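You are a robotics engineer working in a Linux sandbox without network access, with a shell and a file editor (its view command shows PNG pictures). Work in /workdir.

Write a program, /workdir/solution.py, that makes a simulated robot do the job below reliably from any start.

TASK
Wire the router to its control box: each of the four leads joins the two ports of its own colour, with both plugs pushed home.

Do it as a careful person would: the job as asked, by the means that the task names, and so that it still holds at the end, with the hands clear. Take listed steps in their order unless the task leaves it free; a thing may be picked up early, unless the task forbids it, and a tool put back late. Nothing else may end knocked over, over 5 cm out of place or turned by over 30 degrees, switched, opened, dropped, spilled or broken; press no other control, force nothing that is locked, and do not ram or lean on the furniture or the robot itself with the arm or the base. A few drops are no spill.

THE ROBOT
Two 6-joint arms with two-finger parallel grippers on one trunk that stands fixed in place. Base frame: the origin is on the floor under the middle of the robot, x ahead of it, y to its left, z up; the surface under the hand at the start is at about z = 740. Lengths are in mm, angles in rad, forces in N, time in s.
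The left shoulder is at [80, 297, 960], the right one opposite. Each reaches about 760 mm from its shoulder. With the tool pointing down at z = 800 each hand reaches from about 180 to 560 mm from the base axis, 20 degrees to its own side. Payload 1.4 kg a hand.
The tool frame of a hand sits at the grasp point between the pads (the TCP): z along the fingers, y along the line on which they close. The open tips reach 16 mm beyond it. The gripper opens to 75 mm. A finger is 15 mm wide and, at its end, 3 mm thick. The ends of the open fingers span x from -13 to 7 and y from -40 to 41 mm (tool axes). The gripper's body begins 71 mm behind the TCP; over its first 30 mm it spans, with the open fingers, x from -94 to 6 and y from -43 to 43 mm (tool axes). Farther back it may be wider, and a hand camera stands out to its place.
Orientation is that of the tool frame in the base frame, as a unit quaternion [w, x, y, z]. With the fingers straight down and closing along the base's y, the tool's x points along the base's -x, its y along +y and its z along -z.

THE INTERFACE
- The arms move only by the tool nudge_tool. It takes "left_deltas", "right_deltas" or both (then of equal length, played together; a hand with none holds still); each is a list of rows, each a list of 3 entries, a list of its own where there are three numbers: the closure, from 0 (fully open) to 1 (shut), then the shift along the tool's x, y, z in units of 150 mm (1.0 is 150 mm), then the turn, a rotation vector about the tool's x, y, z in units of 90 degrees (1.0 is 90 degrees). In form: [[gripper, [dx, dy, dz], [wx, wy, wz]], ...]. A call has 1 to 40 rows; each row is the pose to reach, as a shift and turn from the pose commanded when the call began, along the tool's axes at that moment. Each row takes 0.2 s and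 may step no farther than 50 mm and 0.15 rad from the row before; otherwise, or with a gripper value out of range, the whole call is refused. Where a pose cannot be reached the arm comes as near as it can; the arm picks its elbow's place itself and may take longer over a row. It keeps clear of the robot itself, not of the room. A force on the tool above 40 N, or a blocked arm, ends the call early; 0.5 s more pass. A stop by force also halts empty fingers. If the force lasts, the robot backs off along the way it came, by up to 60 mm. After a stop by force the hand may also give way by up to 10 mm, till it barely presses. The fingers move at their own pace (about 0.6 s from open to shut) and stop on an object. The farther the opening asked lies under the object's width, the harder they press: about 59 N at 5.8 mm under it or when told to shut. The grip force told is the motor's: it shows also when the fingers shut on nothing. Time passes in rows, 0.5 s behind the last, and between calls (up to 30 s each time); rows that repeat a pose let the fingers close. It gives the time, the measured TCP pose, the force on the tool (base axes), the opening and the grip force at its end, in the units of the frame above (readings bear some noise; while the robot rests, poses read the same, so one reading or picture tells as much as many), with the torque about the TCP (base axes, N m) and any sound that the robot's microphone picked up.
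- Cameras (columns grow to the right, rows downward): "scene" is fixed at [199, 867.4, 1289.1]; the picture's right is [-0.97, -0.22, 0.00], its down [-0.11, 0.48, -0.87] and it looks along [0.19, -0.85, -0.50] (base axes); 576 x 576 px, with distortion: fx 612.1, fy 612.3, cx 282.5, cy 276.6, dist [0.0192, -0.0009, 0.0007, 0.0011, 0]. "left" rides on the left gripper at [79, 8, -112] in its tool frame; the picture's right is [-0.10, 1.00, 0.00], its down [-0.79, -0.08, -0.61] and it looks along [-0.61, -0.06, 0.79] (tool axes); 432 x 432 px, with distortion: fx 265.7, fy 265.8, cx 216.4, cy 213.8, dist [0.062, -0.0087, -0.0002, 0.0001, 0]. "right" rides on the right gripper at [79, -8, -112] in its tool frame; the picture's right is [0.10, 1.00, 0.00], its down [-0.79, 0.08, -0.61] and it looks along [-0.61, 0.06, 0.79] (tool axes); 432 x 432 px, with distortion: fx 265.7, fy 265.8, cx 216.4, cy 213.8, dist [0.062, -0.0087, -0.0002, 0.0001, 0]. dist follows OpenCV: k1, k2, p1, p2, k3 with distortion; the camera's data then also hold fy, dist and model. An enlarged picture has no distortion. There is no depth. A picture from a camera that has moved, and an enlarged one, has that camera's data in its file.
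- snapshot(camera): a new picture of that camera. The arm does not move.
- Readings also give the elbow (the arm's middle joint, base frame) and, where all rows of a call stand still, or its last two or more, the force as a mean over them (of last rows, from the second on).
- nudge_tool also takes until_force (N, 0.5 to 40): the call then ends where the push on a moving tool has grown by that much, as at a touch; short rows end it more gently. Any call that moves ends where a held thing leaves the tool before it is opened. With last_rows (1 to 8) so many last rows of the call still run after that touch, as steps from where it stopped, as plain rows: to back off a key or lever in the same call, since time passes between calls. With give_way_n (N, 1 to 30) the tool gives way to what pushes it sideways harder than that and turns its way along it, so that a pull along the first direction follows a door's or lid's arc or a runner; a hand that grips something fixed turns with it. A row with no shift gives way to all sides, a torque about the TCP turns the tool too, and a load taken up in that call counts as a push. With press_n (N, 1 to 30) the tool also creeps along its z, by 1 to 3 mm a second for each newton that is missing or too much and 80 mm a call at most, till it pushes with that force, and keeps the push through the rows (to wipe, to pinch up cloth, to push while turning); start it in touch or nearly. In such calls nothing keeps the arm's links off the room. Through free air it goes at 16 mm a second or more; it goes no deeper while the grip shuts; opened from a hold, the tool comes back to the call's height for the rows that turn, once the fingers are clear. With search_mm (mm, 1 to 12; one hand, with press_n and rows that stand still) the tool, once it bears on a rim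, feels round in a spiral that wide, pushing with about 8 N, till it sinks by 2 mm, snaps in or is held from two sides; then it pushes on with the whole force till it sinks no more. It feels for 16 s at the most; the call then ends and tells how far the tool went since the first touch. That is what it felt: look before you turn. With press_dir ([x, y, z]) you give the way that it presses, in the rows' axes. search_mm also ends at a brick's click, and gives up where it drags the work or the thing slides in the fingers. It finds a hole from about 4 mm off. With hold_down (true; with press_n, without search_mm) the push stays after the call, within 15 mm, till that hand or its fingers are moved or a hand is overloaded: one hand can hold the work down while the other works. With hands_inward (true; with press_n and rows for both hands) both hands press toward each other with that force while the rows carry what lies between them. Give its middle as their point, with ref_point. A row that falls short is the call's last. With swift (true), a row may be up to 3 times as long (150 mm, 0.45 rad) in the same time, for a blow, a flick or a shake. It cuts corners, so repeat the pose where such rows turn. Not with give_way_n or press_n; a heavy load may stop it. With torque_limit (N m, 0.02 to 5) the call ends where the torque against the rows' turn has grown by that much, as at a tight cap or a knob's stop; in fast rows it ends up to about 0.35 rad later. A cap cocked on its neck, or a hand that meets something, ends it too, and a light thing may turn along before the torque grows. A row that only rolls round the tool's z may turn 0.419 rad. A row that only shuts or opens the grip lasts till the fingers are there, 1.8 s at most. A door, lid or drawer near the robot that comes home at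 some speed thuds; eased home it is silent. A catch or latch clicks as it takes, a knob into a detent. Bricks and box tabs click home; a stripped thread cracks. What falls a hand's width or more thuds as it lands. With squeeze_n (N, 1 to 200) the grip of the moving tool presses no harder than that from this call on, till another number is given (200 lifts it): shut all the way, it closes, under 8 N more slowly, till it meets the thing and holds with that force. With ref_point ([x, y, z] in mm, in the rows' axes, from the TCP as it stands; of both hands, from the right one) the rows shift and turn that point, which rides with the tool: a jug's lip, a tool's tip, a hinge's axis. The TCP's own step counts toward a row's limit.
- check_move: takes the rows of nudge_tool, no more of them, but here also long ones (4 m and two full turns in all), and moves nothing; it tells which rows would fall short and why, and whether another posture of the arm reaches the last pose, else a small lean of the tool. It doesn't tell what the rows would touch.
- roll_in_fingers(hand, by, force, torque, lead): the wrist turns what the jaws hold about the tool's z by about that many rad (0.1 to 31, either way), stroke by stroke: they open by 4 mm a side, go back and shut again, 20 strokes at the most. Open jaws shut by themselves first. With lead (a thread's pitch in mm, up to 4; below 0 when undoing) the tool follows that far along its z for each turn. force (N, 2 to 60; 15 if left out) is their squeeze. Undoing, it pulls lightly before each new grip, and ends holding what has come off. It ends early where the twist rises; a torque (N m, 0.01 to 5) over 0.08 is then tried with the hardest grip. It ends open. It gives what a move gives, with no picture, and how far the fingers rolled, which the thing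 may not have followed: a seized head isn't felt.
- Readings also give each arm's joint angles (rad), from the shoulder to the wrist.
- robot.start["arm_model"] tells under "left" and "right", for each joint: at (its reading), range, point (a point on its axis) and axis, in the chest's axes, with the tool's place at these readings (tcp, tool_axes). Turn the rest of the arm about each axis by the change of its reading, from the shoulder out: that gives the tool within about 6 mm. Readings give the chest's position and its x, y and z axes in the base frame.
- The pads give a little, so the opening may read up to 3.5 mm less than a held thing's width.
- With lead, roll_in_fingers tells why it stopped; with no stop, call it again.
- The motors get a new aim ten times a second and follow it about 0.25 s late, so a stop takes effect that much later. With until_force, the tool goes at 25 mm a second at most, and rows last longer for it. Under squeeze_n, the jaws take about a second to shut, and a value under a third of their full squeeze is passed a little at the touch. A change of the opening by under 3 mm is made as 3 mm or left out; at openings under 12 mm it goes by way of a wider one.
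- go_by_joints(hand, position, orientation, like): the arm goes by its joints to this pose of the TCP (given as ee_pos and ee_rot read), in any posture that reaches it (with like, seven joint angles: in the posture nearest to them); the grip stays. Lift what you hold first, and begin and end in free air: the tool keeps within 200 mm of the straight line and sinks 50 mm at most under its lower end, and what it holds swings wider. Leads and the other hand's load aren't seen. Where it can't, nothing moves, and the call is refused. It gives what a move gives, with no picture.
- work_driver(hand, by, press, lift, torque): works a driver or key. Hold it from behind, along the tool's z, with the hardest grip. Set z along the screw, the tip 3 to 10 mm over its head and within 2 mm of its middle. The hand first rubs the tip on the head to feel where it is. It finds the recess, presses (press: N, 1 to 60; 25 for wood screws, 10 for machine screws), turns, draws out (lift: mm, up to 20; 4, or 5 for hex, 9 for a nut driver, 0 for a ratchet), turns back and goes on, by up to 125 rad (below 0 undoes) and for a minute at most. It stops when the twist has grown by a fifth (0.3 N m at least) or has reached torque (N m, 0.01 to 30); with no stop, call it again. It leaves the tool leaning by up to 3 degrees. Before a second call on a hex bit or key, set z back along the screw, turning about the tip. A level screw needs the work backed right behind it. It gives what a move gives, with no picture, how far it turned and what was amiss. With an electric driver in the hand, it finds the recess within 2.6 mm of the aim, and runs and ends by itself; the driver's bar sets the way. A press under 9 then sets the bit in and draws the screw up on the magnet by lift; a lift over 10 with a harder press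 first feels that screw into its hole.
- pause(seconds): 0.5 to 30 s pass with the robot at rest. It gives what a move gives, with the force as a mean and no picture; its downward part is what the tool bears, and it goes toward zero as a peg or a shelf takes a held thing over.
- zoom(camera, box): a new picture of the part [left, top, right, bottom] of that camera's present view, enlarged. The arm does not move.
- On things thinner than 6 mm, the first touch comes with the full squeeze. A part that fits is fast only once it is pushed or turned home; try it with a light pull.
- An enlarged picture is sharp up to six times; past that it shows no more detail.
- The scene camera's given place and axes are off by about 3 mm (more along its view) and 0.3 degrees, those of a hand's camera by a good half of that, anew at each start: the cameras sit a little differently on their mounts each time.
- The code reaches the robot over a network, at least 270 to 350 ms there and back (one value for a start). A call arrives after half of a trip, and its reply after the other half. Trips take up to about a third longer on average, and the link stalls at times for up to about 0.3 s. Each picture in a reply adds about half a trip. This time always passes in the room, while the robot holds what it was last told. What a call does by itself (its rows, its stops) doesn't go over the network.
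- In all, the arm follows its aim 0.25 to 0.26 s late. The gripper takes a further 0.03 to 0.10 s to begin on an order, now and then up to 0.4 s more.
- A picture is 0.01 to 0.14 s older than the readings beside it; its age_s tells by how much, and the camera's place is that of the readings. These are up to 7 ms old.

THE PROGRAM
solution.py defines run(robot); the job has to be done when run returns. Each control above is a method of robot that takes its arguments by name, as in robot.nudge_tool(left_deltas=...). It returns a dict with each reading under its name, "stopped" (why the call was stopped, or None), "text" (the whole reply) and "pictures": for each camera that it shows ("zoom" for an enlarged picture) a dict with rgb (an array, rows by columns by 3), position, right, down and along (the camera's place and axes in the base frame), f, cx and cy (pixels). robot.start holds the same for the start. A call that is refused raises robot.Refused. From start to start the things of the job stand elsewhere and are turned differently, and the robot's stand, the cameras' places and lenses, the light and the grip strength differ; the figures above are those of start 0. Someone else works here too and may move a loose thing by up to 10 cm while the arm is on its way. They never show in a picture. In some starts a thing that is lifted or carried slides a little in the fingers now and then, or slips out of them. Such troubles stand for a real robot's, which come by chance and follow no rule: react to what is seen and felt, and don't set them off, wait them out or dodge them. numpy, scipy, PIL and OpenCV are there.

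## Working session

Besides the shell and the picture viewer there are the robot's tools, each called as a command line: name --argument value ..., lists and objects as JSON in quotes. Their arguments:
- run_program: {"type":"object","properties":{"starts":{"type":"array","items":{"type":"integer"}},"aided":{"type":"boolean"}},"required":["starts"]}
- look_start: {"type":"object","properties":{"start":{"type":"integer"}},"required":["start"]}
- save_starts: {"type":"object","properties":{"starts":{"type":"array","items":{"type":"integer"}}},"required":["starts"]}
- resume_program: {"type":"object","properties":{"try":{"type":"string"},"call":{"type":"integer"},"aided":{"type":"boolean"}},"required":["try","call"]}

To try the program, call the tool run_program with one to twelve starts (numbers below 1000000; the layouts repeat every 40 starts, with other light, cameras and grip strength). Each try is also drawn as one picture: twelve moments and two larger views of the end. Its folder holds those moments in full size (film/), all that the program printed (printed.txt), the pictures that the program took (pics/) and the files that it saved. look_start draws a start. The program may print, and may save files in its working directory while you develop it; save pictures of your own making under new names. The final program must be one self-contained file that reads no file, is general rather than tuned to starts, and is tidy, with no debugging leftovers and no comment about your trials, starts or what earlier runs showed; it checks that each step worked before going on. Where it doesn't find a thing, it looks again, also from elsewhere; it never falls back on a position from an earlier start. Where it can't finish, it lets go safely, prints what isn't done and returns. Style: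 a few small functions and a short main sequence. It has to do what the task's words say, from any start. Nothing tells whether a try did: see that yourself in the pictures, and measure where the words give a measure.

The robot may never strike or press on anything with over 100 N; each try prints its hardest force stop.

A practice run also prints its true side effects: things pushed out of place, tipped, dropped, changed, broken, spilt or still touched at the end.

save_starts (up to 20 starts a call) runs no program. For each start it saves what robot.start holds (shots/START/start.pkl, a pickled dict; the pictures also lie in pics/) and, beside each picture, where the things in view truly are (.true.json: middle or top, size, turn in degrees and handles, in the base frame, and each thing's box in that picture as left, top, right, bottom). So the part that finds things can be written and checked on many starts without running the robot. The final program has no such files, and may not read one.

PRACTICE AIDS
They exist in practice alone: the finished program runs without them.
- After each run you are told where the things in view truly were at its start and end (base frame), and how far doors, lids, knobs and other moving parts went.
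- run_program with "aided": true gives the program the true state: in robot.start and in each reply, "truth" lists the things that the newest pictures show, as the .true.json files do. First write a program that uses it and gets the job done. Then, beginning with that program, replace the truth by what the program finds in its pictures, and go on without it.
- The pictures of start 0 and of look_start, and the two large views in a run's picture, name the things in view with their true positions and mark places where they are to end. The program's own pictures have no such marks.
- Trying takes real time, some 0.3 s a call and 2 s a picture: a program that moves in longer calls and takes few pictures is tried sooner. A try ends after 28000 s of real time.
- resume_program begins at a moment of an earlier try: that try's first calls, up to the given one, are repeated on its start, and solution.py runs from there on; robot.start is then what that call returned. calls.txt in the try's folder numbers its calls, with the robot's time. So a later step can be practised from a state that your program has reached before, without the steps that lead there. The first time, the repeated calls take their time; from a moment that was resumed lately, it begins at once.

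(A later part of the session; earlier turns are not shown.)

```bash
cd /workdir && cat solution.py | sed -n 1,520p
```

```text
"""Wires the router to its control box: each lead's two plugs go into the ports of its colour.

Plugs and ports are found by fitting their outlines in the hand cameras' pictures. Each plug is taken from
the table, steered into its port by sight and pushed home; at the end all ports are checked.
Lengths are in mm, angles in rad, forces in N.
"""
import collections
import functools
import itertools

import cv2
import numpy as np
from scipy import ndimage
from scipy.optimize import nnls
from scipy.spatial.transform import Rotation

X, Y, Z = np.eye(3)
inv = np.linalg.inv
norm = np.linalg.norm


# ---------------------------------------------------------------- geometry

def pose(place=(0, 0, 0), turn=(0, 0, 0)):
    """A 4x4 transform from a place and a rotation vector or matrix."""
    T = np.eye(4)
    turn = np.asarray(turn, float)
    T[:3, :3] = turn if turn.ndim == 2 else cv2.Rodrigues(turn)[0]
    T[:3, 3] = place
    return T


def rotvec(T):
    return Rotation.from_matrix(T[:3, :3]).as_rotvec()


def carry(T, points):
    return np.asarray(points, float) @ T[:3, :3].T + T[:3, 3]


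def gap(A, B):
    """The shift and turn, in the outer frame, that lead from pose A to pose B."""
    return np.r_[B[:3, 3] - A[:3, 3], rotvec(B @ inv(A))]


def shifted(T, step):
    """Pose T shifted, and turned about its own place, along the outer axes."""
    step = np.r_[step, np.zeros(6 - len(step))]
    return pose(T[:3, 3] + step[:3], pose(turn=step[3:])[:3, :3] @ T[:3, :3])


def heading(T):
    return np.arctan2(T[1, 0], T[0, 0])


def hand_pose(place, yaw, tilt):
    """The tool with its fingers down, tipped forward by tilt and facing yaw."""
    return pose(place, yaw * Z) @ pose(turn=(np.pi - tilt) * Y)


class Chain:
    """The kinematics of one arm."""
    JOINTS = [0, 1, 3, 4, 5, 6]

    def __init__(self, start, side):
        model = start["arm_model"][side]
        self.at, self.range, points, axes = (np.array(model[key], float)[self.JOINTS]
                                             for key in ("at", "range", "point", "axis"))
        chest = pose(start["chest position"], np.array(start["chest axes"]).T)
        self.points = carry(chest, points)
        self.axes = axes @ chest[:3, :3].T / norm(axes, axis=1)[:, None]
        self.tool = chest @ pose(model["tcp"], Rotation.from_matrix(np.array(model["tool_axes"]).T).as_matrix())

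    def forward(self, q):
        """The tool's pose and its Jacobian (mm and rad)."""
        T, points, axes = np.eye(4), [], []
        for point, axis, angle in zip(self.points, self.axes, q - self.at):
            points.append(carry(T, point))
            axes.append(T[:3, :3] @ axis)
            T = T @ pose(point, axis * angle) @ pose(-point)
        T = T @ self.tool
        return T, np.c_[np.cross(axes, T[:3, 3] - np.array(points)), axes].T

    def inverse(self, T, q, margin=0.0):
        """Joint angles for a pose, and by how much (mm) they miss it.

        With a margin, the joints stay that far from their stops and the elbow stays bent.
        """
        weight = np.array([1, 1, 1, 200, 200, 200])
        low, high = self.range[:, 0] + margin, self.range[:, 1] - margin
        low[2] += 0.38 * (margin > 0)
        for _ in range(30):
            here, J = self.forward(q)
            miss, J = gap(here, T) * weight, J * weight[:, None]
            pull = J.T @ miss
            J[:, (q <= low) & (pull < 0) | (q >= high) & (pull > 0)] = 0
            step = np.linalg.solve(J.T @ J + 20 * np.eye(6), J.T @ miss)
            q, last = np.clip(q + step / max(1, abs(step).max() / 0.3), low, high), q
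            if abs(q - last).max() < 2e-5:
                break
        return q, norm(miss)


# ---------------------------------------------------------------- pictures

COLOURS = {  # hue, its tolerance (degrees), least saturation
    "yellow": (49, 11, 0.52), "red": (358, 16, 0.48), "green": (133, 30, 0.38), "blue": (222, 18, 0.52)}


class View:
    """A picture with its camera. T is the camera's pose as the arm reads it."""

    def __init__(self, reply):
        picture = next(iter(reply["pictures"].values()))
        self.rgb = picture["rgb"].astype(np.float32)
        self.size = np.array(self.rgb.shape[1::-1])
        axes = np.array([picture["right"], picture["down"], picture["along"]]).T
        self.T = pose(picture["position"], Rotation.from_matrix(axes).as_matrix())
        self.f = np.array([picture["f"], picture.get("fy", picture["f"])])
        self.centre = np.array([picture["cx"], picture["cy"]])
        self.k1, self.k2 = picture.get("dist", np.zeros(2))[:2]
        self.hsv = cv2.cvtColor(cv2.GaussianBlur(self.rgb, (0, 0), 0.7) / 255, cv2.COLOR_RGB2HSV)
        self.masks = {colour: self.mask(*limits) for colour, limits in COLOURS.items()}
        r, g, b = self.layers = np.moveaxis(cv2.GaussianBlur(self.rgb, (0, 0), 0.6), -1, 0)
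        self.strengths = {"red": r - np.maximum(g, b), "green": g - np.maximum(r, b),
                          "blue": b - np.maximum(r, g), "yellow": np.minimum(r, g) - b}

    def mask(self, hue, tolerance, saturation):
        h, s, v = np.moveaxis(self.hsv, -1, 0)
        vivid = (s * np.maximum(1, v / 0.65) > saturation) & (v > 0.13)
        return (vivid & (abs((h - hue + 180) % 360 - 180) < tolerance)).astype(np.float32)

    def project(self, points):
        """Pixels of points given in the camera's frame."""
        flat = points[..., :2] / np.maximum(points[..., 2:], 1)
        r2 = np.minimum((flat ** 2).sum(-1, keepdims=True), 3)
        return self.centre + self.f * flat * (1 + self.k1 * r2 + self.k2 * r2 ** 2)

    def pixels(self, points):
        """Pixels of points given in the base frame."""
        return self.project(carry(inv(self.T), points))


def sample(image, pixels, outside=0.0):
    return ndimage.map_coordinates(image, [pixels[..., 1], pixels[..., 0]], order=1, cval=outside)


def find_edges(view, colour, pixels, normals, reach, faint):
    """How far out along each normal the nearest border of that colour lies (nan: none).

    With faint, any contrast counts where the colour's own border is lost in reflections.
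    """
    steps = np.arange(-reach - 4, reach + 4.01, 0.5)
    lines, rows = pixels[:, None] + steps[:, None] * normals[:, None], np.arange(len(pixels))

    def slope(level):
        return ndimage.gaussian_filter1d(level, 1.6, axis=1, order=1)

    def nearest(contrast, allowed):
        mid = contrast[:, 8:-8]
        peaks = allowed & (mid > contrast[:, 7:-9]) & (mid >= contrast[:, 9:-7])
        at = np.argmin(np.where(peaks, abs(steps[8:-8]), 1e9), axis=1)
        a, b, c = (contrast[rows, at + 8 + k] for k in (-1, 0, 1))
        return np.where(peaks[rows, at], steps[at + 8] + 0.25 * (a - c) / np.minimum(a - 2 * b + c, -1e-6), np.nan)

    level = sample(view.strengths[colour], lines, np.nan)
    fall, inner, outer = -slope(level), level[:, 2:-14], level[:, 14:-2]
    offsets = nearest(fall, (fall[:, 8:-8] > 2) & (inner > 18) & (inner - outer > 16) & (outer < 0.55 * inner))
    if faint:
        change = norm([slope(sample(layer, lines, np.nan)) for layer in view.layers], axis=0)
        strong = change[:, 8:-8] > np.maximum(3, 0.5 * change[:, 8:-8].max(1, keepdims=True))
        offsets = np.where(np.isnan(offsets), nearest(change, strong), offsets)
    return offsets


def fit_outline(view, outline, guess, spread, reach, faint=0):
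    """Fits a thing's pose in the base frame to its coloured borders, up to reach pixels from guess.

    outline(view, T) lists (colour, points, pixel normals). The fit is drawn toward guess, whose
    uncertainty along and about its own axes is spread. Once the reach has shrunk to faint, faint
    borders count too. Gives the pose and the share of the outline that matched.
    """
    T, prior = guess, 1 / np.asarray(spread, float) ** 2
    for reach in [r for r in (40, 24, 16, 10, 6, 4, 3, 3) if r <= reach]:
        parts = outline(view, T)
        points, normals = (np.vstack([part[k] for part in parts]) for k in (1, 2))
        offsets = np.concatenate([find_edges(view, colour, view.pixels(carry(T, p)), n, reach, reach <= faint)
                                  for colour, p, n in parts])
        found = np.isfinite(offsets)
        if found.sum() < 12:
            return T, 0.0
        points, normals = points[found], normals[found]
        aims = (view.pixels(carry(T, points)) * normals).sum(1) + offsets[found]

        def misses(T):
            return (view.pixels(carry(T, points)) * normals).sum(1) - aims

        for scale in np.geomspace(reach / 2, max(reach / 6, 0.35), 4):
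            miss = misses(T)
            J = np.array([misses(T @ pose(e[:3], e[3:])) - miss for e in np.eye(6) * 1e-4]).T * 1e4
            weight = 1 / (1 + (miss / scale) ** 2) ** 2 / max(scale, 1) ** 2
            step = np.linalg.solve(J.T * weight @ J + np.diag(prior),
                                   -J.T @ (weight * miss) + prior * gap(np.eye(4), inv(T) @ guess))
            T = T @ pose(step[:3], step[3:])
    return T, (abs(misses(T)) < 0.8).sum() / len(found)


# ---------------------------------------------------------------- the things
# A plug's frame sits in the middle of its body's front face, a port's in its mouth; x points inward.

BODY_LENGTH, BODY_HEIGHT = 32.0, 16.0
SLEEVE_LENGTH, SLEEVE_RADII = 12.0, (5.0, 3.2)
BODY_WIDTH = {"yellow": 16.0, "red": 16.0, "green": 16.0, "blue": 18.0}
BODY_ROUND = {"yellow": 4.15, "red": 4.15, "green": 4.15, "blue": 2.85}
PIN_LENGTH = {"yellow": 10.0, "red": 10.0, "green": 14.0, "blue": 13.0}
PORT_PITCH, PLATE_HALF, STRIPE, PANEL_TOP = 46.0, (18.0, 15.0), (3.0, 13.0), 23.0
TABLE, PORT_HEIGHT = 740.0, 785.0
HOME_GAPS = (0.8, 1.3, 1.3, 1.3)  # how far a plug may seem to stand out, check by check
LYING = TABLE + BODY_HEIGHT / 2
MIDDLE = pose(-BODY_LENGTH / 2 * X)
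PORT_Y = PORT_PITCH * (1.5 - np.arange(4))


def plug_hulls(colour):
    """Points on the plug's two convex parts, its body and its sleeve."""
    k = np.arange(700) + 0.5
    height, angle = 1 - k / 350, k * np.pi * (3 - np.sqrt(5))
    ball = np.c_[height, np.sqrt(1 - height ** 2)[:, None] * np.c_[np.cos(angle), np.sin(angle)]]
    half = np.array([BODY_LENGTH, BODY_WIDTH[colour], BODY_HEIGHT]) / 2
    body = np.sign(ball) * (half - BODY_ROUND[colour]) + BODY_ROUND[colour] * ball - half[0] * X
    angle = np.linspace(0, 2 * np.pi, 48, endpoint=False)
    ring = np.c_[0 * angle, np.cos(angle), np.sin(angle)]
    sleeve = np.vstack([ring * SLEEVE_RADII[0], ring * SLEEVE_RADII[1] - SLEEVE_LENGTH * X]) - BODY_LENGTH * X
    return body, sleeve


@functools.lru_cache(None)
def plug_outline(colour):
    hulls = plug_hulls(colour)

    def outline(view, T):
        rims = []
        for hull in hulls:
            pixels = view.pixels(carry(T, hull)).astype(np.float32)
            order = cv2.convexHull(pixels, returnPoints=False)[:, 0]
            rims.append((hull[np.r_[order, order[0]]], pixels[np.r_[order, order[0]]]))
        parts = []
        for (points, pixels), (_, other), count in zip(rims, rims[::-1], (130, 50)):
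            way = np.r_[0, np.cumsum(norm(np.diff(pixels, axis=0), axis=1))]
            at = np.linspace(0, way[-1], count, endpoint=False)
            side = np.diff(pixels, axis=0)[np.searchsorted(way, at, "right") - 1]
            normals = side[:, ::-1] * [1, -1] / norm(side, axis=1)[:, None]
            points = np.array([np.interp(at, way, c) for c in points.T]).T
            free = [cv2.pointPolygonTest(other, tuple(p), True) < -2 for p in view.pixels(carry(T, points))]
            free &= points[:, 0] > 0.7 - BODY_LENGTH - SLEEVE_LENGTH
            parts.append((colour, points[free], normals[free]))
        return parts
    return outline


def on_side(outline):
    """The outline of a plug that has rolled a quarter turn."""
    roll = pose(turn=np.pi / 2 * X)
    return lambda view, T: [(colour, carry(roll, points), normals)
                            for colour, points, normals in outline(view, T @ roll)]


def panel_outline(order):
    """The borders of a panel's four plates and of the stripes on its top, from left to right."""
    (wide, high), along = PLATE_HALF, np.linspace(-0.75, 0.75, 10)[:, None]
    sides = [(s * high * Z + along * wide * Y, s * Y) for s in (1, -1)]
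    sides += [(s * wide * Y + along * high * Z, -s * Z) for s in (1, -1)]
    sides += [(x * X + PANEL_TOP * Z + along * wide * Y, s * Y) for x, s in zip(STRIPE, (-1, 1))]
    points = np.vstack([side[0] for side in sides])
    tangents = np.repeat([side[1] for side in sides], len(along), axis=0)

    def outline(view, T):
        parts = []
        for colour, y in zip(order, PORT_Y):
            side = view.pixels(carry(T, points + y * Y + tangents)) - view.pixels(carry(T, points + y * Y))
            parts.append((colour, points + y * Y, side[:, ::-1] * [-1, 1] / norm(side, axis=1)[:, None]))
        return parts
    return outline


class Panel:
    """A row of four ports: its pose, its colours from left to right, and how far each plug stands out."""

    def __init__(self, T, order):
        self.T, self.order, self.outline, self.gaps, self.arm = T, order, panel_outline(order), {}, None

    def place(self, colour):
        return pose(PORT_Y[self.order.index(colour)] * Y)

    def port(self, colour):
        return self.T @ self.place(colour)

    def blocks(self):
        """The space (lowest and highest corner) that the box behind the panel and its plugs take up."""
        plugs = [([-44 - self.gaps[colour], y - 9, -8], [0, y + 9, 8])
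                 for colour, y in zip(self.order, PORT_Y) if colour in self.gaps]
        return np.array([([0, -102, TABLE - PORT_HEIGHT], [250, 102, PANEL_TOP])] + plugs, float)


def corners(low, high):
    return np.array(list(itertools.product(*zip(low, high))), float)


def level_grid(middle, half, height, cell):
    xs, ys = (np.arange(m - h, m + h, cell) for m, h in zip(middle, half))
    return np.stack(np.broadcast_arrays(xs[:, None], ys, height), -1)


def spot_panels(view):
    """Rows of four plates in a picture, the clearest first."""
    found, cell = [], PORT_PITCH / 16
    for yaw in np.radians([0, -12, 12, -24, 24]):
        grid = carry(pose(turn=yaw * Z), level_grid((560, view.T[1, 3]), (220, 480), PORT_HEIGHT, cell))
        plates, pixels = {}, view.pixels(grid)
        for colour, mask in view.masks.items():
            level = sample(mask, pixels)
            flank = cv2.blur(level, (3, 7))
            plates[colour] = cv2.blur(level, (11, 7)) - (np.roll(flank, 9, 1) + np.roll(flank, -9, 1)) / 2
        for order in itertools.permutations(COLOURS):
            row = np.array([np.roll(plates[colour], -round(y / cell), 1) for colour, y in zip(order, PORT_Y)])
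            score = (row.mean(0) + row.min(0)) / 2
            at = np.unravel_index(score.argmax(), score.shape)
            found.append((score[at], pose(grid[at], yaw * Z), order))
    panels = []
    for score, T, order in sorted(found, key=lambda entry: -entry[0]):
        if score > 0.45 and all(norm(T[:3, 3] - panel.T[:3, 3]) > 150 for panel in panels):
            panels.append(Panel(T, order))
    return panels


def plug_pattern(yaw, cell):
    """Weights that answer to a plug seen from above: its colour on body and sleeve, none around them."""
    along, across = np.moveaxis(carry(pose(turn=-yaw * Z), level_grid((1, 1), (41, 41), 0, cell)), -1, 0)[:2]
    across = abs(across)
    zones = [(1.0, (abs(along) < 14) & (across < 6.5)), (0.3, (abs(along + 25) < 7) & (across < 2.5)),
             (-0.7, (abs(along) < 16) & (abs(across - 17) < 3)), (-0.3, (abs(along + 29) < 6) & (abs(across - 12) < 3)),
             (-0.4, (abs(along - 29) < 5) & (across < 8))]
    return sum(weight * zone / zone.sum() for weight, zone in zones).astype(np.float32)


def spot_plugs(view, colour, middle, half, hidden=(), least=0.7):
    """Where plugs of that colour seem to lie on the table within half of middle, the likeliest first.

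    hidden lists the corners of things that are to be overlooked.
    """
    mask, cell = view.masks[colour].copy(), 2.0
    for points in hidden:
        cv2.fillConvexPoly(mask, cv2.convexHull(view.pixels(points).clip(-3000, 3000).astype(np.int32)), 0)
    grid = level_grid(middle, np.add(half, 40), LYING, cell)
    disc, yaws = cv2.getStructuringElement(cv2.MORPH_ELLIPSE, (7, 7)), np.radians(np.arange(0, 360, 10))
    level = cv2.morphologyEx(sample(mask, view.pixels(grid)), cv2.MORPH_CLOSE, disc)  # fills in glare
    scores = np.array([cv2.filter2D(level, -1, plug_pattern(yaw, cell)) for yaw in yaws])
    best = scores.max(0) * (abs(grid[..., :2] - middle[:2]) <= half).all(-1)
    plugs = []
    while best.max() > least and len(plugs) < 4:
        i, j = np.unravel_index(best.argmax(), best.shape)
        plugs.append(pose(grid[i, j], yaws[scores[:, i, j].argmax()] * Z) @ inv(MIDDLE))
        away = norm(grid - grid[i, j], axis=-1)
        best[(away < 24) | (away < 70) & (best < 1)] = 0
    return plugs


def aim_at_panel(view, panel, T):
    """Shifts a rough panel pose across the picture until its plates cover their colours."""
    score, reach = 0, int(0.24 * view.f[0])
    for colour, y in zip(panel.order, PORT_Y):
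        plate = np.zeros(view.size[::-1], np.float32)
        for grow, weight in ((5, -0.8), (0, 1)):
            half = np.r_[0, np.add(PLATE_HALF, grow)]
            pixels = view.pixels(carry(T, corners(-half, half) + y * Y))
            cv2.fillConvexPoly(plate, cv2.convexHull(pixels.astype(np.int32)), weight)
        score = score + cv2.matchTemplate(np.pad(view.masks[colour], reach), plate, cv2.TM_CCORR)
    shift = np.array(cv2.minMaxLoc(score)[3]) - reach
    ray = carry(inv(view.T), T[:3, 3])
    return view.T @ pose(np.r_[shift / view.f * ray[2], 0]) @ inv(view.T) @ T


# ---------------------------------------------------------------- the arms

FULL_OPENING, SAFE_HEIGHT = 75.0, 880.0
STAND_FRONT = 207.0  # with the hand at the table, its camera has to stay ahead of the robot's stand
STIFFNESS = np.array([80, 80, 80, 10, 10, 10]) * 1e3  # of the joints, N mm / rad
FLEX = 1e-3  # how far the hand tips up per newton of push, rad
CARE = np.array([0.4, 1, 1, 30, 30, 30])  # how much a plug's errors count, per mm and rad


class Setback(Exception):
    """A step did not work out, so the plug has to be looked for anew."""


def slack(q):
    """How far friction holds each joint behind its order (rad)."""
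    return np.array([7, 14 + 19 * np.sin(abs(q[1])), 17, 16, 12, 10]) * 1e-3


def steadiest_change(J, step, lead, limit):
    """The joint change for a small step. Joints rather keep their direction, as turning round is inexact."""
    J, best = J * CARE[:, None], (np.inf, None)
    for way in np.array(list(itertools.product((1, -1), repeat=6))):
        size, miss = nnls(np.vstack([J * way, 8 * np.eye(6)]), np.r_[CARE * step, np.zeros(6)], maxiter=100)
        doubt = 0.1 * (way * limit - lead) * norm(J, axis=0)
        best = min(best, (np.hypot(miss, norm(doubt[size > 0])), way * size), key=lambda entry: entry[0])
    return best[1]


class Arm:
    """One arm, ordered joint by joint so that friction and softness can be made up for.

    Each joint's order exceeds its measured angle q by lead (friction) and load (a push that is asked for).
    """

    def __init__(self, robot, side):
        self.robot, self.side, self.chain = robot, side, Chain(robot.start, side)
        self.sign = 1 if side == "left" else -1
        self.opening, self.error, self.parked, self.tried = FULL_OPENING, np.eye(4), False, []
        self.take(robot.start)
        self.slacken()
        self.lens = View({"pictures": {side: robot.start["pictures"][side]}})
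        self.camera = inv(self.T) @ self.lens.T

    def take(self, reply):
        w, x, y, z = reply[self.side + "_ee_rot"]
        self.T = pose(reply[self.side + "_ee_pos"], Rotation.from_quat([x, y, z, w]).as_matrix())
        self.q = self.chain.inverse(self.T, np.array(reply[self.side + "_joint angles"])[Chain.JOINTS])[0]
        self.width, self.heard, self.reply = reply[self.side + "_width"], reply.get("heard") or "", reply

    def slacken(self):
        """After a stop, the robot's order is the measured pose."""
        self.order, self.lead, self.load = self.q.copy(), np.zeros(6), np.zeros(6)

    def sync(self):
        """Gives the present order anew as an absolute pose, since nudges only add to the last."""
        T = self.chain.forward(self.order)[0]
        x, y, z, w = Rotation.from_matrix(T[:3, :3]).as_quat()
        try:
            self.take(self.robot.go_by_joints(hand=self.side, position=T[:3, 3].tolist(), orientation=[w, x, y, z],
                                              like=list(self.reply[self.side + "_joint angles"])))
        except self.robot.Refused:
            return
        self.lead = np.clip(self.order - self.q, -slack(self.q), slack(self.q))

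    def play(self, orders, **options):
        """Plays joint orders, one a row. False if the robot stopped on the way."""
        steps, self.error, self.parked = [], np.eye(4), False
        for order in np.clip(orders, *self.chain.range.T):
            last = steps[-1] if steps else self.order
            step = self.chain.forward((last + order) / 2)[1] @ (order - last)
            count = int(max(norm(step[:3]) / 46, norm(step[3:]) / 0.135, abs(order - last).max() / 0.25)) + 1
            steps += list(np.linspace(last, order, count + 1)[1:])
        for first in range(0, len(steps), 40):
            origin, part = inv(self.chain.forward(self.order)[0]), steps[first:first + 40]
            rows = [[1 - self.opening / FULL_OPENING, (D[:3, 3] / 150).tolist(), (rotvec(D) * 2 / np.pi).tolist()]
                    for D in (origin @ self.chain.forward(order)[0] for order in part)]
            self.take(self.robot.nudge_tool(**{self.side + "_deltas": rows}, **options))
            self.order = part[-1]
            if self.reply["stopped"] or "out of reach" in self.reply["text"]:
                self.slacken()
                return False
        return True

    def travel(self, *goals, speed=40.0):
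        """Moves along straight lines, by speed mm a row. False if the robot stopped on the way."""
        T, q, orders = self.T, self.q, []
        for goal in goals:
            step = gap(T, goal)
            count = int(max(norm(step[:3]) / speed, norm(step[3:]) / 0.11)) + 1
            for k in range(1, count + 1):
                q, last = self.chain.inverse(shifted(T, step * k / count), q, 0.05)[0], q
                self.lead = np.where(abs(q - last) > 1e-3, np.sign(q - last) * slack(q), self.lead)
                orders.append(q + self.lead)
            T = goal
        self.load = np.zeros(6)
        arrived = self.play(orders + orders[-1:] * 3)
        return arrived

    def adjust(self, part, goal, force=0, gain=0.9):
        """Moves a part that rides with the tool a little toward goal, pushing along goal's x with force."""
        J, limit, before = self.chain.forward(self.q)[1], slack(self.q), self.q
        J[:3] += np.cross(J[3:].T, part[:3, 3] - self.T[:3, 3]).T
        J = np.kron(np.eye(2), goal[:3, :3].T) @ J
        change = gain * steadiest_change(J, gap(inv(goal) @ part, np.eye(4)), self.lead, limit)
        load = force * (J[0] / STIFFNESS + np.linalg.lstsq(J, np.r_[0, 0, 0, FLEX * Y], rcond=1e-4)[0])
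        lead = np.where(abs(change) > 3e-4, 0.9 * np.sign(change) * limit + 0.1 * self.lead, self.lead)
        order = self.order + change + lead - self.lead + load - self.load
        ramp = np.linspace(self.order, order, min(int(abs(load - self.load).max() / 0.04), 11) + 2)[1:]
        self.load = load
        if self.play([*ramp, order, order]):
            moved = self.q - before
            self.lead = np.clip(lead + change - moved, -limit, limit)
            if not force:
                self.lead = np.where(abs(moved) > 1.5e-3, np.sign(moved) * limit, self.lead)

    def settle(self, part, goal, tolerance):
        """Adjusts until a part, given in the tool's frame, is at goal by the readings."""
        for _ in range(2):
            if norm(CARE * gap(inv(goal) @ self.T @ part, np.eye(4))) > tolerance:
                self.adjust(self.T @ part, goal)

    def relax(self):
        """Stops pushing."""
        order, self.load = self.order - self.load, np.zeros(6)
        self.play(np.linspace(self.order, order, 4))

    def grip(self, opening):
        self.opening = opening
        self.play([self.order] * 5)

    def is_laden(self):
        return self.opening == 0 and 12 < self.width < 28

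    def holds(self, colour):
        """Whether the fingers lie flat on the sides of a plug."""
        return self.is_laden() and -2.4 < self.width - BODY_WIDTH[colour] < 0.5

    def reaches(self, *goals):
```

```bash
cd /workdir && cat solution.py | sed -n 520,1160p | head -c 29000
```

```text
    def reaches(self, *goals):
        """Whether the tool can take these poses near the table, with room to spare in the joints."""
        q = self.chain.at
        for goal in goals:
            q, miss = self.chain.inverse(goal, q, 0.1)
            if miss > 0.5 or (goal @ self.camera)[0, 3] < STAND_FRONT:
                return False
        return True

    def look(self, points=None, margin=0):
        """A picture, enlarged to the given points."""
        if points is None:
            reply = self.robot.snapshot(camera=self.side)
        else:
            self.lens.T = self.error @ self.T @ self.camera
            pixels = np.clip(self.lens.pixels(points), 0, self.lens.size)
            half = np.clip(np.ptp(pixels, axis=0).max() / 2 + margin, 36, self.lens.size.min() / 2)
            middle = np.clip((pixels.min(0) + pixels.max(0)) / 2, half, self.lens.size - half)
            reply = self.robot.zoom(camera=self.side, box=np.r_[middle - half, middle + half].round().tolist())
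        view = View(reply)
        view.T = self.error @ self.T @ self.camera
        return view

    def rise(self, goal):
        """Goes up above everything on the table, and from there to goal."""
        up = shifted(self.T, max(SAFE_HEIGHT - self.T[2, 3], 0) * Z)
        self.opening = FULL_OPENING if self.T[2, 3] > SAFE_HEIGHT - 20 else self.opening
        arrived = self.travel(up, goal)
        self.sync()
        return arrived

    def park(self):
        if not self.parked:
            self.parked = self.rise(hand_pose((290, 470 * self.sign, 1010), 0.3 * self.sign, 0.1))


# ---------------------------------------------------------------- finding things

def plug_corners(plug):
    return carry(plug, corners((-44, -9, -8), (8, 9, 8)))


def best_fit(fits):
    return max(fits, key=lambda fit: fit[1])


def fit_lying(view, colour, guess):
    """The pose of a plug that lies about there, and the share of its outline that is seen."""
    reach, outline = 8 * view.f[0] / norm(guess[:3, 3] - view.T[:3, 3]), plug_outline(colour)
    shapes = [outline] if BODY_WIDTH[colour] == BODY_HEIGHT else [outline, on_side(outline)]
    T, share = best_fit(fit_outline(view, shape, guess, [15, 15, 15, 0.07, 0.07, 0.3], reach) for shape in shapes)
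    return T, share * (abs((T @ MIDDLE)[2, 3] - LYING) < 30)


def with_sleeve(view, colour, T, share):
    """Marks a plug's fit down, to half at most, if its sleeve does not show."""
    sleeve = carry(T, np.linspace(-36, -46, 6)[:, None] * X)
    return T, share * (0.5 + 0.5 * sample(view.masks[colour], view.pixels(sleeve)).mean())


def take_turn(arms, arm):
    """Gets the other arm out of this one's way."""
    next(other for other in arms if other is not arm).park()
    return arm


def overlook(arm, x, y):
    """Takes a wide picture of the table in front of a panel at about x, y."""
    arm.rise(hand_pose((250, y, 1020), 0, np.arctan2(x - 135, 315) - 0.56))
    if arm.width < FULL_OPENING - 5:
        arm.grip(FULL_OPENING)
    return arm.look()


def level(eye, T):
    """The turn about the eye that makes a panel seen at T level and brings it to its true height."""
    error = np.eye(4)
    for _ in range(3):
        slopes = np.cross([T[:3, 3] - eye, T[:3, 1]], Z)[:, :2]
        turn = pose(eye, np.r_[np.linalg.solve(slopes, [PORT_HEIGHT - T[2, 3], -T[2, 1]]), 0]) @ pose(-eye)
        T, error = turn @ T, turn @ error
    return error


def measure_gaps(view, panel, T):
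    """Notes which ports of a panel seen at T hold a plug, and how far each stands out."""
    panel.gaps = {}
    for colour in COLOURS:
        port, fits = T @ panel.place(colour), []
        for out, play in ((0, 0), (4, 0), (4, 1), (8, 1), (12, 1)):  # a plug that stands out may droop
            spread = [3, 0.3 + 0.6 * play, 0.3, 0.02, 0.02 + 0.03 * play, 0.1]
            plug, share = fit_outline(view, plug_outline(colour), port @ pose(-out * X), spread, 4)
            fits.append(with_sleeve(view, colour, plug, share - 0.08 * play))
        plug, score = best_fit(fits)
        if score > 0.27:
            panel.gaps[colour] = -(inv(port) @ plug)[0, 3]


def measure_panel(arm, view, panel):
    """Measures a panel from above, and learns from it how the camera truly leans."""
    spread = [30, 30, 30, 0.1, 0.1, 0.1]
    rough = fit_outline(view, panel.outline, aim_at_panel(view, panel, panel.T), spread, 6)[0]
    close = arm.look(carry(rough, corners((-45, -100, -15), (15, 100, 23))))
    T, share = fit_outline(close, panel.outline, rough, spread, 10)
    if share < 0.4:
        return False
    measure_gaps(close, panel, T)
    arm.error = level(view.T[:3, 3], T)
    view.T, T = arm.error @ view.T, arm.error @ T
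    panel.T = pose(T[:3, 3], heading(T) * Z)
    return True


def find_panels(arms):
    """Both panels, the left one first."""
    panels = []
    for (x, y), arm in itertools.product([(650, 170), (560, 60), (650, 320), (480, 200)], arms):
        view = overlook(take_turn(arms, arm), x, y * arm.sign)
        panel = next((panel for panel in spot_panels(view)
                      if all(norm(panel.T[:3, 3] - known.T[:3, 3]) > 150 for known in panels)), None)
        if panel and measure_panel(arm, view, panel):
            panels.append(panel)
        if len(panels) == 2:
            panels.sort(key=lambda panel: -panel.T[1, 3])
            panels[0].arm, panels[1].arm = arms
            return panels
    raise Setback("the two rows of ports were not found")


def survey(arms, panel, aside=0):
    """Measures a panel anew, from further aside if need be, and gives a wide picture of the table before it."""
    for shift in (aside, aside + 60, aside - 60):
        view = overlook(take_turn(arms, panel.arm), panel.T[0, 3], panel.T[1, 3] + shift * panel.arm.sign)
        if measure_panel(panel.arm, view, panel):
            break
    return view


def spot_loose(view, colour, panels, viewed):
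    """Where plugs of that colour seem to lie in the survey of one panel."""
    hidden = [carry(panel.T, corners(low - margin, high + margin)) for panel in panels for low, high in panel.blocks()
              for margin in [np.array([2, 2, 2] if panel is viewed else [15, 30, 5])]]
    return spot_plugs(view, colour, viewed.T[:3, 3] - 130 * X, (190, 380), hidden)


def lead_order(view, panels):
    """The colours from the lead nearest to the ports on, so that none gets covered. The widest span comes last."""
    table = level_grid(panels[0].T[:2, 3] - (130, 160), (125, 300), TABLE, 3)
    seen = {colour: sample(mask, view.pixels(table)).sum(1) + 1e-6 for colour, mask in view.masks.items()}
    widest = max(COLOURS, key=lambda colour: panels[0].port(colour)[1, 3] - panels[1].port(colour)[1, 3])
    return sorted(COLOURS, key=lambda colour: (colour == widest, -np.average(table[:, 0, 0], weights=seen[colour])))


def port_order(arms, panels):
    """The ports, lead by lead. A plug that lies where a cable will come to hang goes in before that cable."""
    views, ports = {panel: survey(arms, panel) for panel in panels[::-1]}, []
    for colour, panel in itertools.product(lead_order(views[panels[0]], panels), panels):
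        bight = carry(panel.port(colour), (-85, -45 * panel.arm.sign, LYING - PORT_HEIGHT))
        outward = panel.order[::-panel.arm.sign]
        under = [other for other in outward[:outward.index(colour)]
                 if any(norm((plug @ MIDDLE)[:3, 3] - bight) < 72
                        for plug in spot_loose(views[panel], other, panels, panel))]
        ports += [(name, panel) for name in under + [colour] if (name, panel) not in ports]
    return ports


def measure_lying(arm, colour, rough):
    """Takes a close look at a spotted plug, which may point either way. None if it is no plug."""
    view, flipped = arm.look(plug_corners(rough), 12), rough @ MIDDLE @ pose(turn=np.pi * Z) @ inv(MIDDLE)
    plug, score = best_fit(with_sleeve(view, colour, *fit_lying(view, colour, guess)) for guess in (rough, flipped))
    if score < 0.42:
        return None
    eye, middle = view.T[:3, 3], (plug @ MIDDLE)[:3, 3]
    return pose(eye + (middle - eye) * (LYING - eye[2]) / (middle[2] - eye[2]), heading(plug) * Z) @ inv(MIDDLE)


def find_plug(arms, panels, panel, colour):
    """The loose plug farthest toward a panel's side (None if one sits in the port), and the picture that shows it."""
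    for viewed, aside in itertools.product([panel] + [p for p in panels if p is not panel], (0, 110, -110)):
        view, found = survey(arms, viewed, aside), None
        if colour in panel.gaps:
            return None, view
        for rough in spot_loose(view, colour, panels, viewed):
            if found is None or (rough[1, 3] - found[1, 3]) * panel.arm.sign > 100:
                plug = measure_lying(viewed.arm, colour, rough)
                found = found if plug is None else plug
        if found is not None:
            return found, view
    raise Setback("no loose plug was seen")


# ---------------------------------------------------------------- taking a plug and laying it down

GRASP = hand_pose((-24, 0, 12.5), 0, np.radians(32))  # the tool in the frame of the plug it holds
ROLLS = [MIDDLE @ pose(7 * Z, 0.2 * Y) @ pose(turn=roll * X) @ inv(MIDDLE) for roll in (1.1, -1.1)]  # to tip it over
Grasp = collections.namedtuple("Grasp", "cost pose opening firm")


def hand_points(opening):
    """Points on the fingers, the gripper's body and the camera, in the tool's frame."""
    fingers = np.linspace((8, -5, opening / 2 + 3, 16), (8, -70, opening / 2 + 28, -58), 7)
    return np.array([(x, y, z) for back, front, half, z in [*fingers, (6, -94, 45, -72), (105, 70, 22, -100)]
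                     for x in np.linspace(back, front, 4) for y in (-half, 0, half)])


def tip_points(opening, width):
    """Points that the fingertips pass as they shut on a plug, in the tool's frame."""
    return np.array([(x, side * y, 16) for x in (-5, 2, 8) for side in (1, -1)
                     for y in np.linspace(width / 2, opening / 2 + 3, 9)])


def clearance(points, panels):
    """How near the points come to the boxes and to what is plugged into them."""
    return min(np.maximum(low - local, local - high).max(1).min()
               for panel in panels for local in [carry(inv(panel.T), points)] for low, high in panel.blocks())


def clutter(view, colour, plug):
    """A function that tells how deep points, given in a lying plug's frame, reach into the other leads.

    Cables are taken to be as high as they look wide; whatever looks much wider is a plug.
    """
    def inside(region):
        return cv2.distanceTransform(region.astype(np.uint8), cv2.DIST_L2, 3) * pixel

    pixel = norm(plug[:3, 3] - view.T[:3, 3]) / view.f[0]
    heights = 2 * np.max([inside(mask) for name, mask in view.masks.items() if name != colour], axis=0)
    heights[inside(heights < 11) < 7.5] = BODY_HEIGHT

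    def depth(points):
        below = view.pixels(carry(plug, points * (X + Y) - 4 * Z))
        return np.maximum(sample(heights, below) - BODY_HEIGHT / 2 - points[:, 2], 0)
    return depth


@functools.lru_cache(None)
def grasps(width):
    """Ways to take a lying plug, the plainest first.

    The hand may stand swung against the plug, as the fingers turn it, and leave less room on either side.
    It may also lean or stay high, but such a grasp is only firm enough to lay the plug elsewhere.
    """
    ways, stances = [], [(0, 3), (0, 7), (11, 2), (-11, 2), (22, 0.5), (-22, 0.5)]
    for swing, (lean, above), left, right in itertools.product(np.linspace(-45, 45, 13), stances, *[(7.5, 3, 0)] * 2):
        turn = pose(turn=np.radians(lean) * X) @ pose(turn=np.radians(swing) * Z)
        T = pose((left - right) / 2 * Y) @ MIDDLE @ turn @ inv(MIDDLE) @ GRASP
        opening = width + left + right + 0.36 * abs(swing) + 0.14 * abs(lean)
        lift = above - BODY_HEIGHT / 2 - carry(T, tip_points(opening, width))[:, 2].min()
        cost = abs(swing) + abs(lean) / 2 + 4 * lift + 1.4 * (15 - left - right) + 5 * (0 in (left, right))
        if lift < 4.4:
            ways.append(Grasp(cost, shifted(T, lift * Z), opening, (lean, above) == stances[0]))
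    return sorted(ways, key=lambda way: way.cost)


def best_grasp(arm, colour, plug, panels, room=7, depth=None):
    """The easiest new way to take a plug, with so much room (mm) to the boxes and least depth in other leads."""
    best, width = Grasp(np.inf, GRASP, 0, False), BODY_WIDTH[colour]
    reaches = functools.lru_cache(None)(lambda turn: arm.reaches(plug @ way.pose, shifted(plug @ way.pose, 60 * Z)))
    for way in grasps(width):
        if way.cost > best.cost:
            break
        cost = way.cost + 6 * max(room - clearance(carry(plug @ way.pose, hand_points(way.opening)), panels), 0)
        cost += 20 * sum(norm(gap(T, plug @ way.pose) * [1, 1, 1, 200, 200, 200]) < 45 for T in arm.tried)
        if depth:
            cost += 10 * depth(carry(way.pose, tip_points(way.opening, width))).max()
        if cost < best.cost and reaches(way.pose[:3, :3].tobytes()):
            best = way._replace(cost=cost)
    return best


def reaches_port(arm, port):
    return arm.reaches(*(port @ pose(x * X) @ GRASP for x in (-70, 30)))


def plugging_arm(arms, panel, colour, preferred):
    return max(arms, key=lambda arm: (reaches_port(arm, panel.port(colour)), arm is preferred))


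def choose_arm(arms, colour, plug, port, panels):
    """The arm that takes the plug most easily, best one that also reaches the port."""
    costs = {arm: best_grasp(arm, colour, plug, panels).cost + 10 * (arm.sign * (port[1, 3] + plug[1, 3]) < 0)
             + 45 * (not reaches_port(arm, port)) for arm in arms}
    if min(costs.values()) == np.inf:
        raise Setback("the plug is out of reach")
    return min(arms, key=costs.get)


def upright(arm, plug):
    """Where the readings will put a plug seen from here once the hand is at it.

    A lying plug looks leaning by as much as the hand is turned from where it is read.
    """
    flat, middle, tool = pose(turn=heading(plug) * Z), (plug @ MIDDLE)[:3, 3], arm.T[:3, 3]
    lean = pose(turn=np.clip(rotvec(plug @ inv(flat)), -0.1, 0.1))
    return pose(tool + carry(inv(lean), middle - tool)) @ lean @ flat @ inv(MIDDLE)


def see_lying(arm, colour, plug, doubt):
    """Looks again for a plug that lay there, give or take doubt (mm). Gives its pose and the picture."""
    view = arm.look(plug_corners(plug), doubt + 10)
    guesses = spot_plugs(view, colour, (plug @ MIDDLE)[:3, 3], (doubt, doubt), least=0.5)
    fits = [fit_lying(view, colour, guess) for guess in guesses + [plug @ pose(y * Y) for y in (0, 4, -4)]]
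    seen, share = best_fit((T, share * (norm(gap(plug, T)[:3]) < doubt) * (T[:3, 0] @ plug[:3, 0] > 0.8))
                           for T, share in fits)
    if share < 0.4:
        raise Setback("the plug is not where it was seen")
    return seen, view


def hover(arm, colour, plug, panels, room):
    """Looks at a lying plug from above. Gives its pose, the grasp, and how far to draw it back before lifting it."""
    arm.rise(plug @ pose((-35, 0, 100)) @ best_grasp(arm, colour, plug, panels, room).pose)
    seen, view = see_lying(arm, colour, plug, 70)
    if norm(gap(plug, upright(arm, seen))[:2]) > 35:  # it has been moved
        plug = pose(np.r_[upright(arm, seen)[:2, 3], LYING], heading(seen) * Z)
    depth = clutter(view, colour, seen)
    way = best_grasp(arm, colour, plug, panels, room, depth)
    if way.cost == np.inf:
        raise Setback("the plug is out of reach")
    arm.tried.append(plug @ way.pose)
    crossed = depth(np.linspace((-15, 0, -8), (PIN_LENGTH[colour] + 8, 0, -8), 40)).max() > 1
    backs = (back for back in (40, 25) if crossed
             and clearance(carry(plug @ way.pose @ inv(GRASP) @ pose(-back * X) @ GRASP, hand_points(20)), panels) > 7)
    return seen, way, next(backs, 0)


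def close_in(arm, colour, seen, way):
    """Brings the open fingers down around a lying plug, looking again on the way."""
    arm.opening = way.opening
    for height in (50, 26):
        if not arm.travel(shifted(upright(arm, seen), height * Z) @ way.pose, speed=height / 2):
            raise Setback("the hand met something")
        seen = see_lying(arm, colour, seen, 18)[0]
    goal = upright(arm, seen)
    for height in (17, 9, 0):
        arm.adjust(arm.T @ inv(way.pose), shifted(goal, height * Z), gain=1)
    arm.settle(inv(way.pose), goal, 1.8)
    if (arm.T @ inv(way.pose))[2, 3] > goal[2, 3] + 4.5:
        raise Setback("the fingers do not get down beside the plug")


def pick(arm, colour, plug, panels, room):
    """Takes a lying plug, draws it out from under a cable that crosses its front, and lifts it. True if firmly."""
    seen, way, back = hover(arm, colour, plug, panels, room)
    close_in(arm, colour, seen, way)
    arm.grip(0)
    if not arm.is_laden():
        raise Setback("the fingers did not shut on the plug")
    if back:
        arm.travel(arm.T @ inv(GRASP) @ pose((-back, 0, 6)) @ GRASP, speed=8)
    arm.travel(shifted(arm.T, 60 * Z), speed=15)
    return way.firm


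def let_go(arm):
    if arm.opening == 0:
        arm.grip(max(arm.width + 11, 28))
    arm.travel(arm.T @ pose(-45 * Z), speed=12)


def resting_place(arm, plugger, view, colour, plug, port, panels):
    """A free place, from beside a lying plug to before its port, where one arm can lay it and the plugger take it.

    A plug that is held across its narrow way is laid down rolled, so that it tips onto its wide side.
    As its cable may twist it back, it is rolled now this way, now that.
    """
    depth, patch = clutter(view, colour, plug), level_grid((-18, 0), (30, 27), -BODY_HEIGHT / 2, 3).reshape(-1, 3)
    middle, hand, places = (plug @ MIDDLE)[:3, 3], carry(GRASP, hand_points(33)), []
    rolls = ROLLS[::(-1) ** len(arm.tried)] if arm.width < BODY_WIDTH[colour] - 2.4 else [np.eye(4)]
    for away, part, turned in itertools.product(range(55, 190, 8), np.linspace(0, 1, 7), (1, 0.75, 0.5, 0.25, 0)):
        spot = np.array([port[0, 3] - away, middle[1] + part * (port[1, 3] - middle[1]), LYING])
        place = pose(spot, turned * heading(plug) * Z) @ inv(MIDDLE)
        cost = abs(norm(spot - middle) - 30) / 4 + 15 * (1 - turned) * abs(heading(plug))
        cost += 60 * depth(carry(inv(plug) @ place, patch)).mean()
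        for rank, roll in enumerate(rolls):
            room = clearance(np.vstack([carry(place, hand), carry(place @ roll, hand)]), panels)
            places.append((cost + 40 * rank + 6 * max(14 - room, 0), place, place @ roll))
    places.sort(key=lambda entry: entry[0])
    return next((laid for _, place, laid in places
                 if all(mover.reaches(shifted(T @ GRASP, -20 * X), T @ GRASP, shifted(T @ GRASP, 60 * Z))
                        for mover, T in ((arm, laid), (plugger, place)))), plug)


def put_down(arm, held, place):
    """Lays the held plug on the table."""
    goal = shifted(place @ inv(held), 4 * Z)
    arm.travel(shifted(goal, 60 * Z), speed=20)
    arm.travel(goal, speed=10)


# ---------------------------------------------------------------- plugging in

class Insertion:
    """A plug on its way into a port, both followed in the hand's pictures.

    held is the plug's pose in the tool's frame, T the panel's as the arm sees it from where it stands.
    """

    def __init__(self, arm, panel, colour):
        self.arm, self.panel, self.colour = arm, panel, colour
        self.held, self.T, self.length, self.entered = inv(GRASP), panel.T, PIN_LENGTH[colour], False

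    def port(self):
        return self.T @ self.panel.place(self.colour)

    def tip(self):
        return self.arm.T @ self.held @ pose(self.length * X)

    def goal(self, tip):
        """The tool's pose that puts the pin's tip there in the port's frame."""
        return self.port() @ pose(tip - self.length * X) @ inv(self.held)

    def outline(self, view, T):
        """The held plug's outline. The pad on the camera's side hides a little of it."""
        parts, half = plug_outline(self.colour)(view, T), self.arm.width / 2
        body = parts[0][1]
        covered = (carry(inv(self.arm.T) @ T, body)[:, 0] < 3) & (body[:, 1] * self.arm.camera[1, 3] > 0)
        body[covered, 1] = body[covered, 1].clip(-half, half)
        return parts

    def fit_held(self, view, reach, slid=0):
        guess, spread = self.arm.T @ self.held @ pose(slid * X), [4, 1.5, 4, 0.02, 0.1, 0.02]
        T, share = fit_outline(view, self.outline, guess, spread, reach, reach)
        return inv(self.arm.T) @ T, share - (reach + abs(slid)) / 400

    def see_plug(self, view=None):
        """Measures how the plug sits in the fingers, unless the given picture shows it unmoved."""
        if not self.arm.holds(self.colour):
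            raise Setback("the plug does not lie flat between the fingers")
        if view:
            held, share = self.fit_held(view, 4)
            ends = [self.length * X, -BODY_LENGTH * X]
            if share > 0.55 and abs(carry(held, ends) - carry(self.held, ends)).max() < 1:
                return view
        view = self.arm.look(plug_corners(self.arm.T @ self.held), 12)
        held, share = best_fit(self.fit_held(view, *start) for start in ((6, 0), (6, 4), (6, -4), (16, 0), (40, 0)))
        if share < 0.3:
            raise Setback("the plug is not clearly seen in the fingers")
        self.held = held
        return view

    def inspect(self):
        """Checks the plug just lifted. Held midway between the fingers, it shows how far aside the camera sits."""
        view = self.see_plug()
        top = view.pixels(carry(self.arm.T @ self.held, level_grid((-18, 0), (13, 5), BODY_HEIGHT / 2, 1)))
        if any(sample(view.masks[other] * (view.strengths[other] > 20), top).mean() > 0.08
               for other in COLOURS if other != self.colour):
            raise Setback("another lead is caught between the fingers")
        aside = pose(-(self.held @ MIDDLE)[1, 3] * Y)
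        self.arm.camera, self.held = aside @ self.arm.camera, aside @ self.held

    def see_panel(self, afresh=False):
        if afresh:
            view = self.arm.look()
            self.T = aim_at_panel(view, self.panel, self.T)
        else:
            inward = -np.sign(self.panel.place(self.colour)[1, 3]) * 20
            view = self.arm.look(carry(self.port(), corners((0, inward - 70, -15), (0, inward + 70, 23))))
        spread = [10, 10, 10, 0.1, 0.1, 0.1]
        self.T, share = best_fit(fit_outline(view, self.panel.outline, self.T @ pose(y * Y), spread, reach)
                                 for y, reach in ((0, 10), (0, 40), (8, 16), (-8, 16)))
        if share < 0.15:
            raise Setback("the panel is not clearly seen")
        return view

    def look(self):
        """The pin's tip in the port's frame. Notes whether it is in the hole."""
        self.see_plug(self.see_panel())
        tip = (inv(self.port()) @ self.tip())[:3, 3]
        self.entered = tip[0] > 2.5 and norm(tip[1:]) < 1.4
        return tip

    def check_hold(self):
        """Makes sure that the plug can go in as it is held. Gives the room that the fingers will have to the box."""
        home = self.panel.port(self.colour) @ inv(self.held)
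        room = clearance(carry(home, hand_points(BODY_WIDTH[self.colour])), [self.panel])
        if room < 0 or not self.arm.reaches(home):
            raise Setback("the plug sits badly in the fingers")
        return room

    def bring(self):
        """Carries the plug high, so that its cable clears the others, and lowers it toward its port."""
        self.check_hold()
        if not self.arm.travel(self.goal((-45, 0, 110)), speed=20):
            raise Setback("the way to the port was cut short")
        self.arm.sync()
        self.see_panel(afresh=True)
        self.see_plug()
        self.check_hold()
        self.arm.travel(self.goal((-28, 0, 40)), speed=15)

    def withdraw(self):
        """Draws the plug back and up, if it is before its port."""
        if norm(gap(self.tip(), self.port())[:3]) < 60:
            self.arm.travel(self.goal((-30, 0, 0)), self.goal((-40, 0, 70)), speed=12)

    def retake(self):
        """Takes hold of a plug that sits in its port but is not home."""
        depth = (self.length - self.panel.gaps.pop(self.colour)) * X
        self.arm.rise(self.goal(depth + (-45, 0, 110)))
        self.see_panel(afresh=True)
        self.arm.opening = 30
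        for height in (50, 26):
            self.arm.travel(self.goal(depth + height * Z), speed=height / 2)
            self.see_panel()
        for height in (17, 9, 0):
            self.arm.adjust(self.tip(), self.port() @ pose(depth + height * Z), gain=1)
        self.see_panel()
        self.arm.settle(self.held, self.goal(depth) @ self.held, 1.8)
        self.arm.grip(0)
        self.see_plug()

    def enter(self, offset):
        """Feeds the pin into the hole, always moving forward. False if it has missed."""
        self.arm.travel(self.goal(offset - 20 * X), speed=10)
        for _ in range(10):
            tip = self.look()
            miss = norm((tip - offset)[1:])
            if self.entered or tip[0] > 0 and miss < 0.6:
                break
            depth = 3 if miss < 0.6 and tip[0] > -5 else min(tip[0] + max(1.5, -tip[0] / 2), 3)
            self.arm.adjust(self.tip(), self.port() @ pose(offset + depth * X))
        for force in (8, 12):
            if not self.entered:
                self.arm.adjust(self.tip(), self.port() @ pose(offset + 3 * X), force)
                self.look()
        return self.entered

    def find_hole(self):
        """Tries the hole's middle first, then a little to each side."""
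        for offset in np.array([(0, 0, 0), (0, 0, 0), (0, 0, 1.2), (0, 0, -1.2), (0, 1.2, 0), (0, -1.2, 0)]):
            if self.enter(offset):
                return
            self.arm.relax()
            self.arm.travel(self.goal(offset - 38 * X), speed=10)
            self.arm.sync()
        raise Setback("the pin does not find the hole")

    def push(self):
        """Pushes ever harder until the plug snaps home, or is seen at home under a hard push."""
        self.check_hold()
        tip = (inv(self.port()) @ self.tip())[:3, 3]
        for force in (10, 19, 25, 30, 34):
            self.arm.adjust(self.tip(), self.port() @ pose(tip + np.clip(self.length - tip[0], 0, 4) * X), force, 0.8)
            snapped, tip = "snap" in self.arm.heard, self.look()
            if snapped and tip[0] > self.length - 3 or force >= 25 and tip[0] > self.length - 0.3:
                self.entered = True
                if self.check_hold() < 4:
                    raise Setback("the box may have stopped the fingers short")
                self.panel.gaps[self.colour] = 0.0
                return
            if not self.entered and tip[0] < 4:
                break
        raise Setback("the plug does not go home")


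# ---------------------------------------------------------------- the job

def reseat(arms, panel, colour):
    """Pushes home a plug that sits in its port."""
    arm = plugging_arm(arms, panel, colour, panel.arm)
    insertion = Insertion(take_turn(arms, arm), panel, colour)
    try:
        insertion.retake()
        insertion.push()
    finally:
        arm.relax()
        let_go(arm)


def fetch_and_plug(arms, panels, panel, colour, plug, view, room):
    """Takes a lying plug and plugs it in. Failing that, lays it where it is easier to take."""
    port = panel.port(colour)
    arm = take_turn(arms, choose_arm(arms, colour, plug, port, panels))
    plugger, insertion = plugging_arm(arms, panel, colour, arm), Insertion(arm, panel, colour)
    try:
        firm = pick(arm, colour, plug, panels, room)
        insertion.inspect()
        if not firm:
            raise Setback("the plug needs a better place for a firm grasp")
        if arm is not plugger:
            raise Setback("only the other arm reaches the port")
        insertion.bring()
        insertion.find_hole()
        insertion.push()
    finally:
        arm.relax()
        if arm.is_laden() and not insertion.entered:
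            insertion.withdraw()
            put_down(arm, insertion.held, resting_place(arm, plugger, view, colour, plug, port, panels))
        let_go(arm)


def connect(arms, panels, panel, colour):
    """Tries until a port has its plug, keeping more or less room (mm) to the boxes each time."""
    for arm in arms:
        arm.tried = []
    for room in (7, 7, 10, 4, 13):
        try:
            plug, view = find_plug(arms, panels, panel, colour)
            if plug is None:
                reseat(arms, panel, colour)
            else:
                fetch_and_plug(arms, panels, panel, colour, plug, view, room)
            return
        except (Setback, panel.arm.robot.Refused) as reason:
            print(f"{colour} plug, {panel.arm.side} box: {reason}")


def wire(arms, panels):
    """Plugs lead after lead, then checks all ports and goes over those that are not home. Gives what is
```

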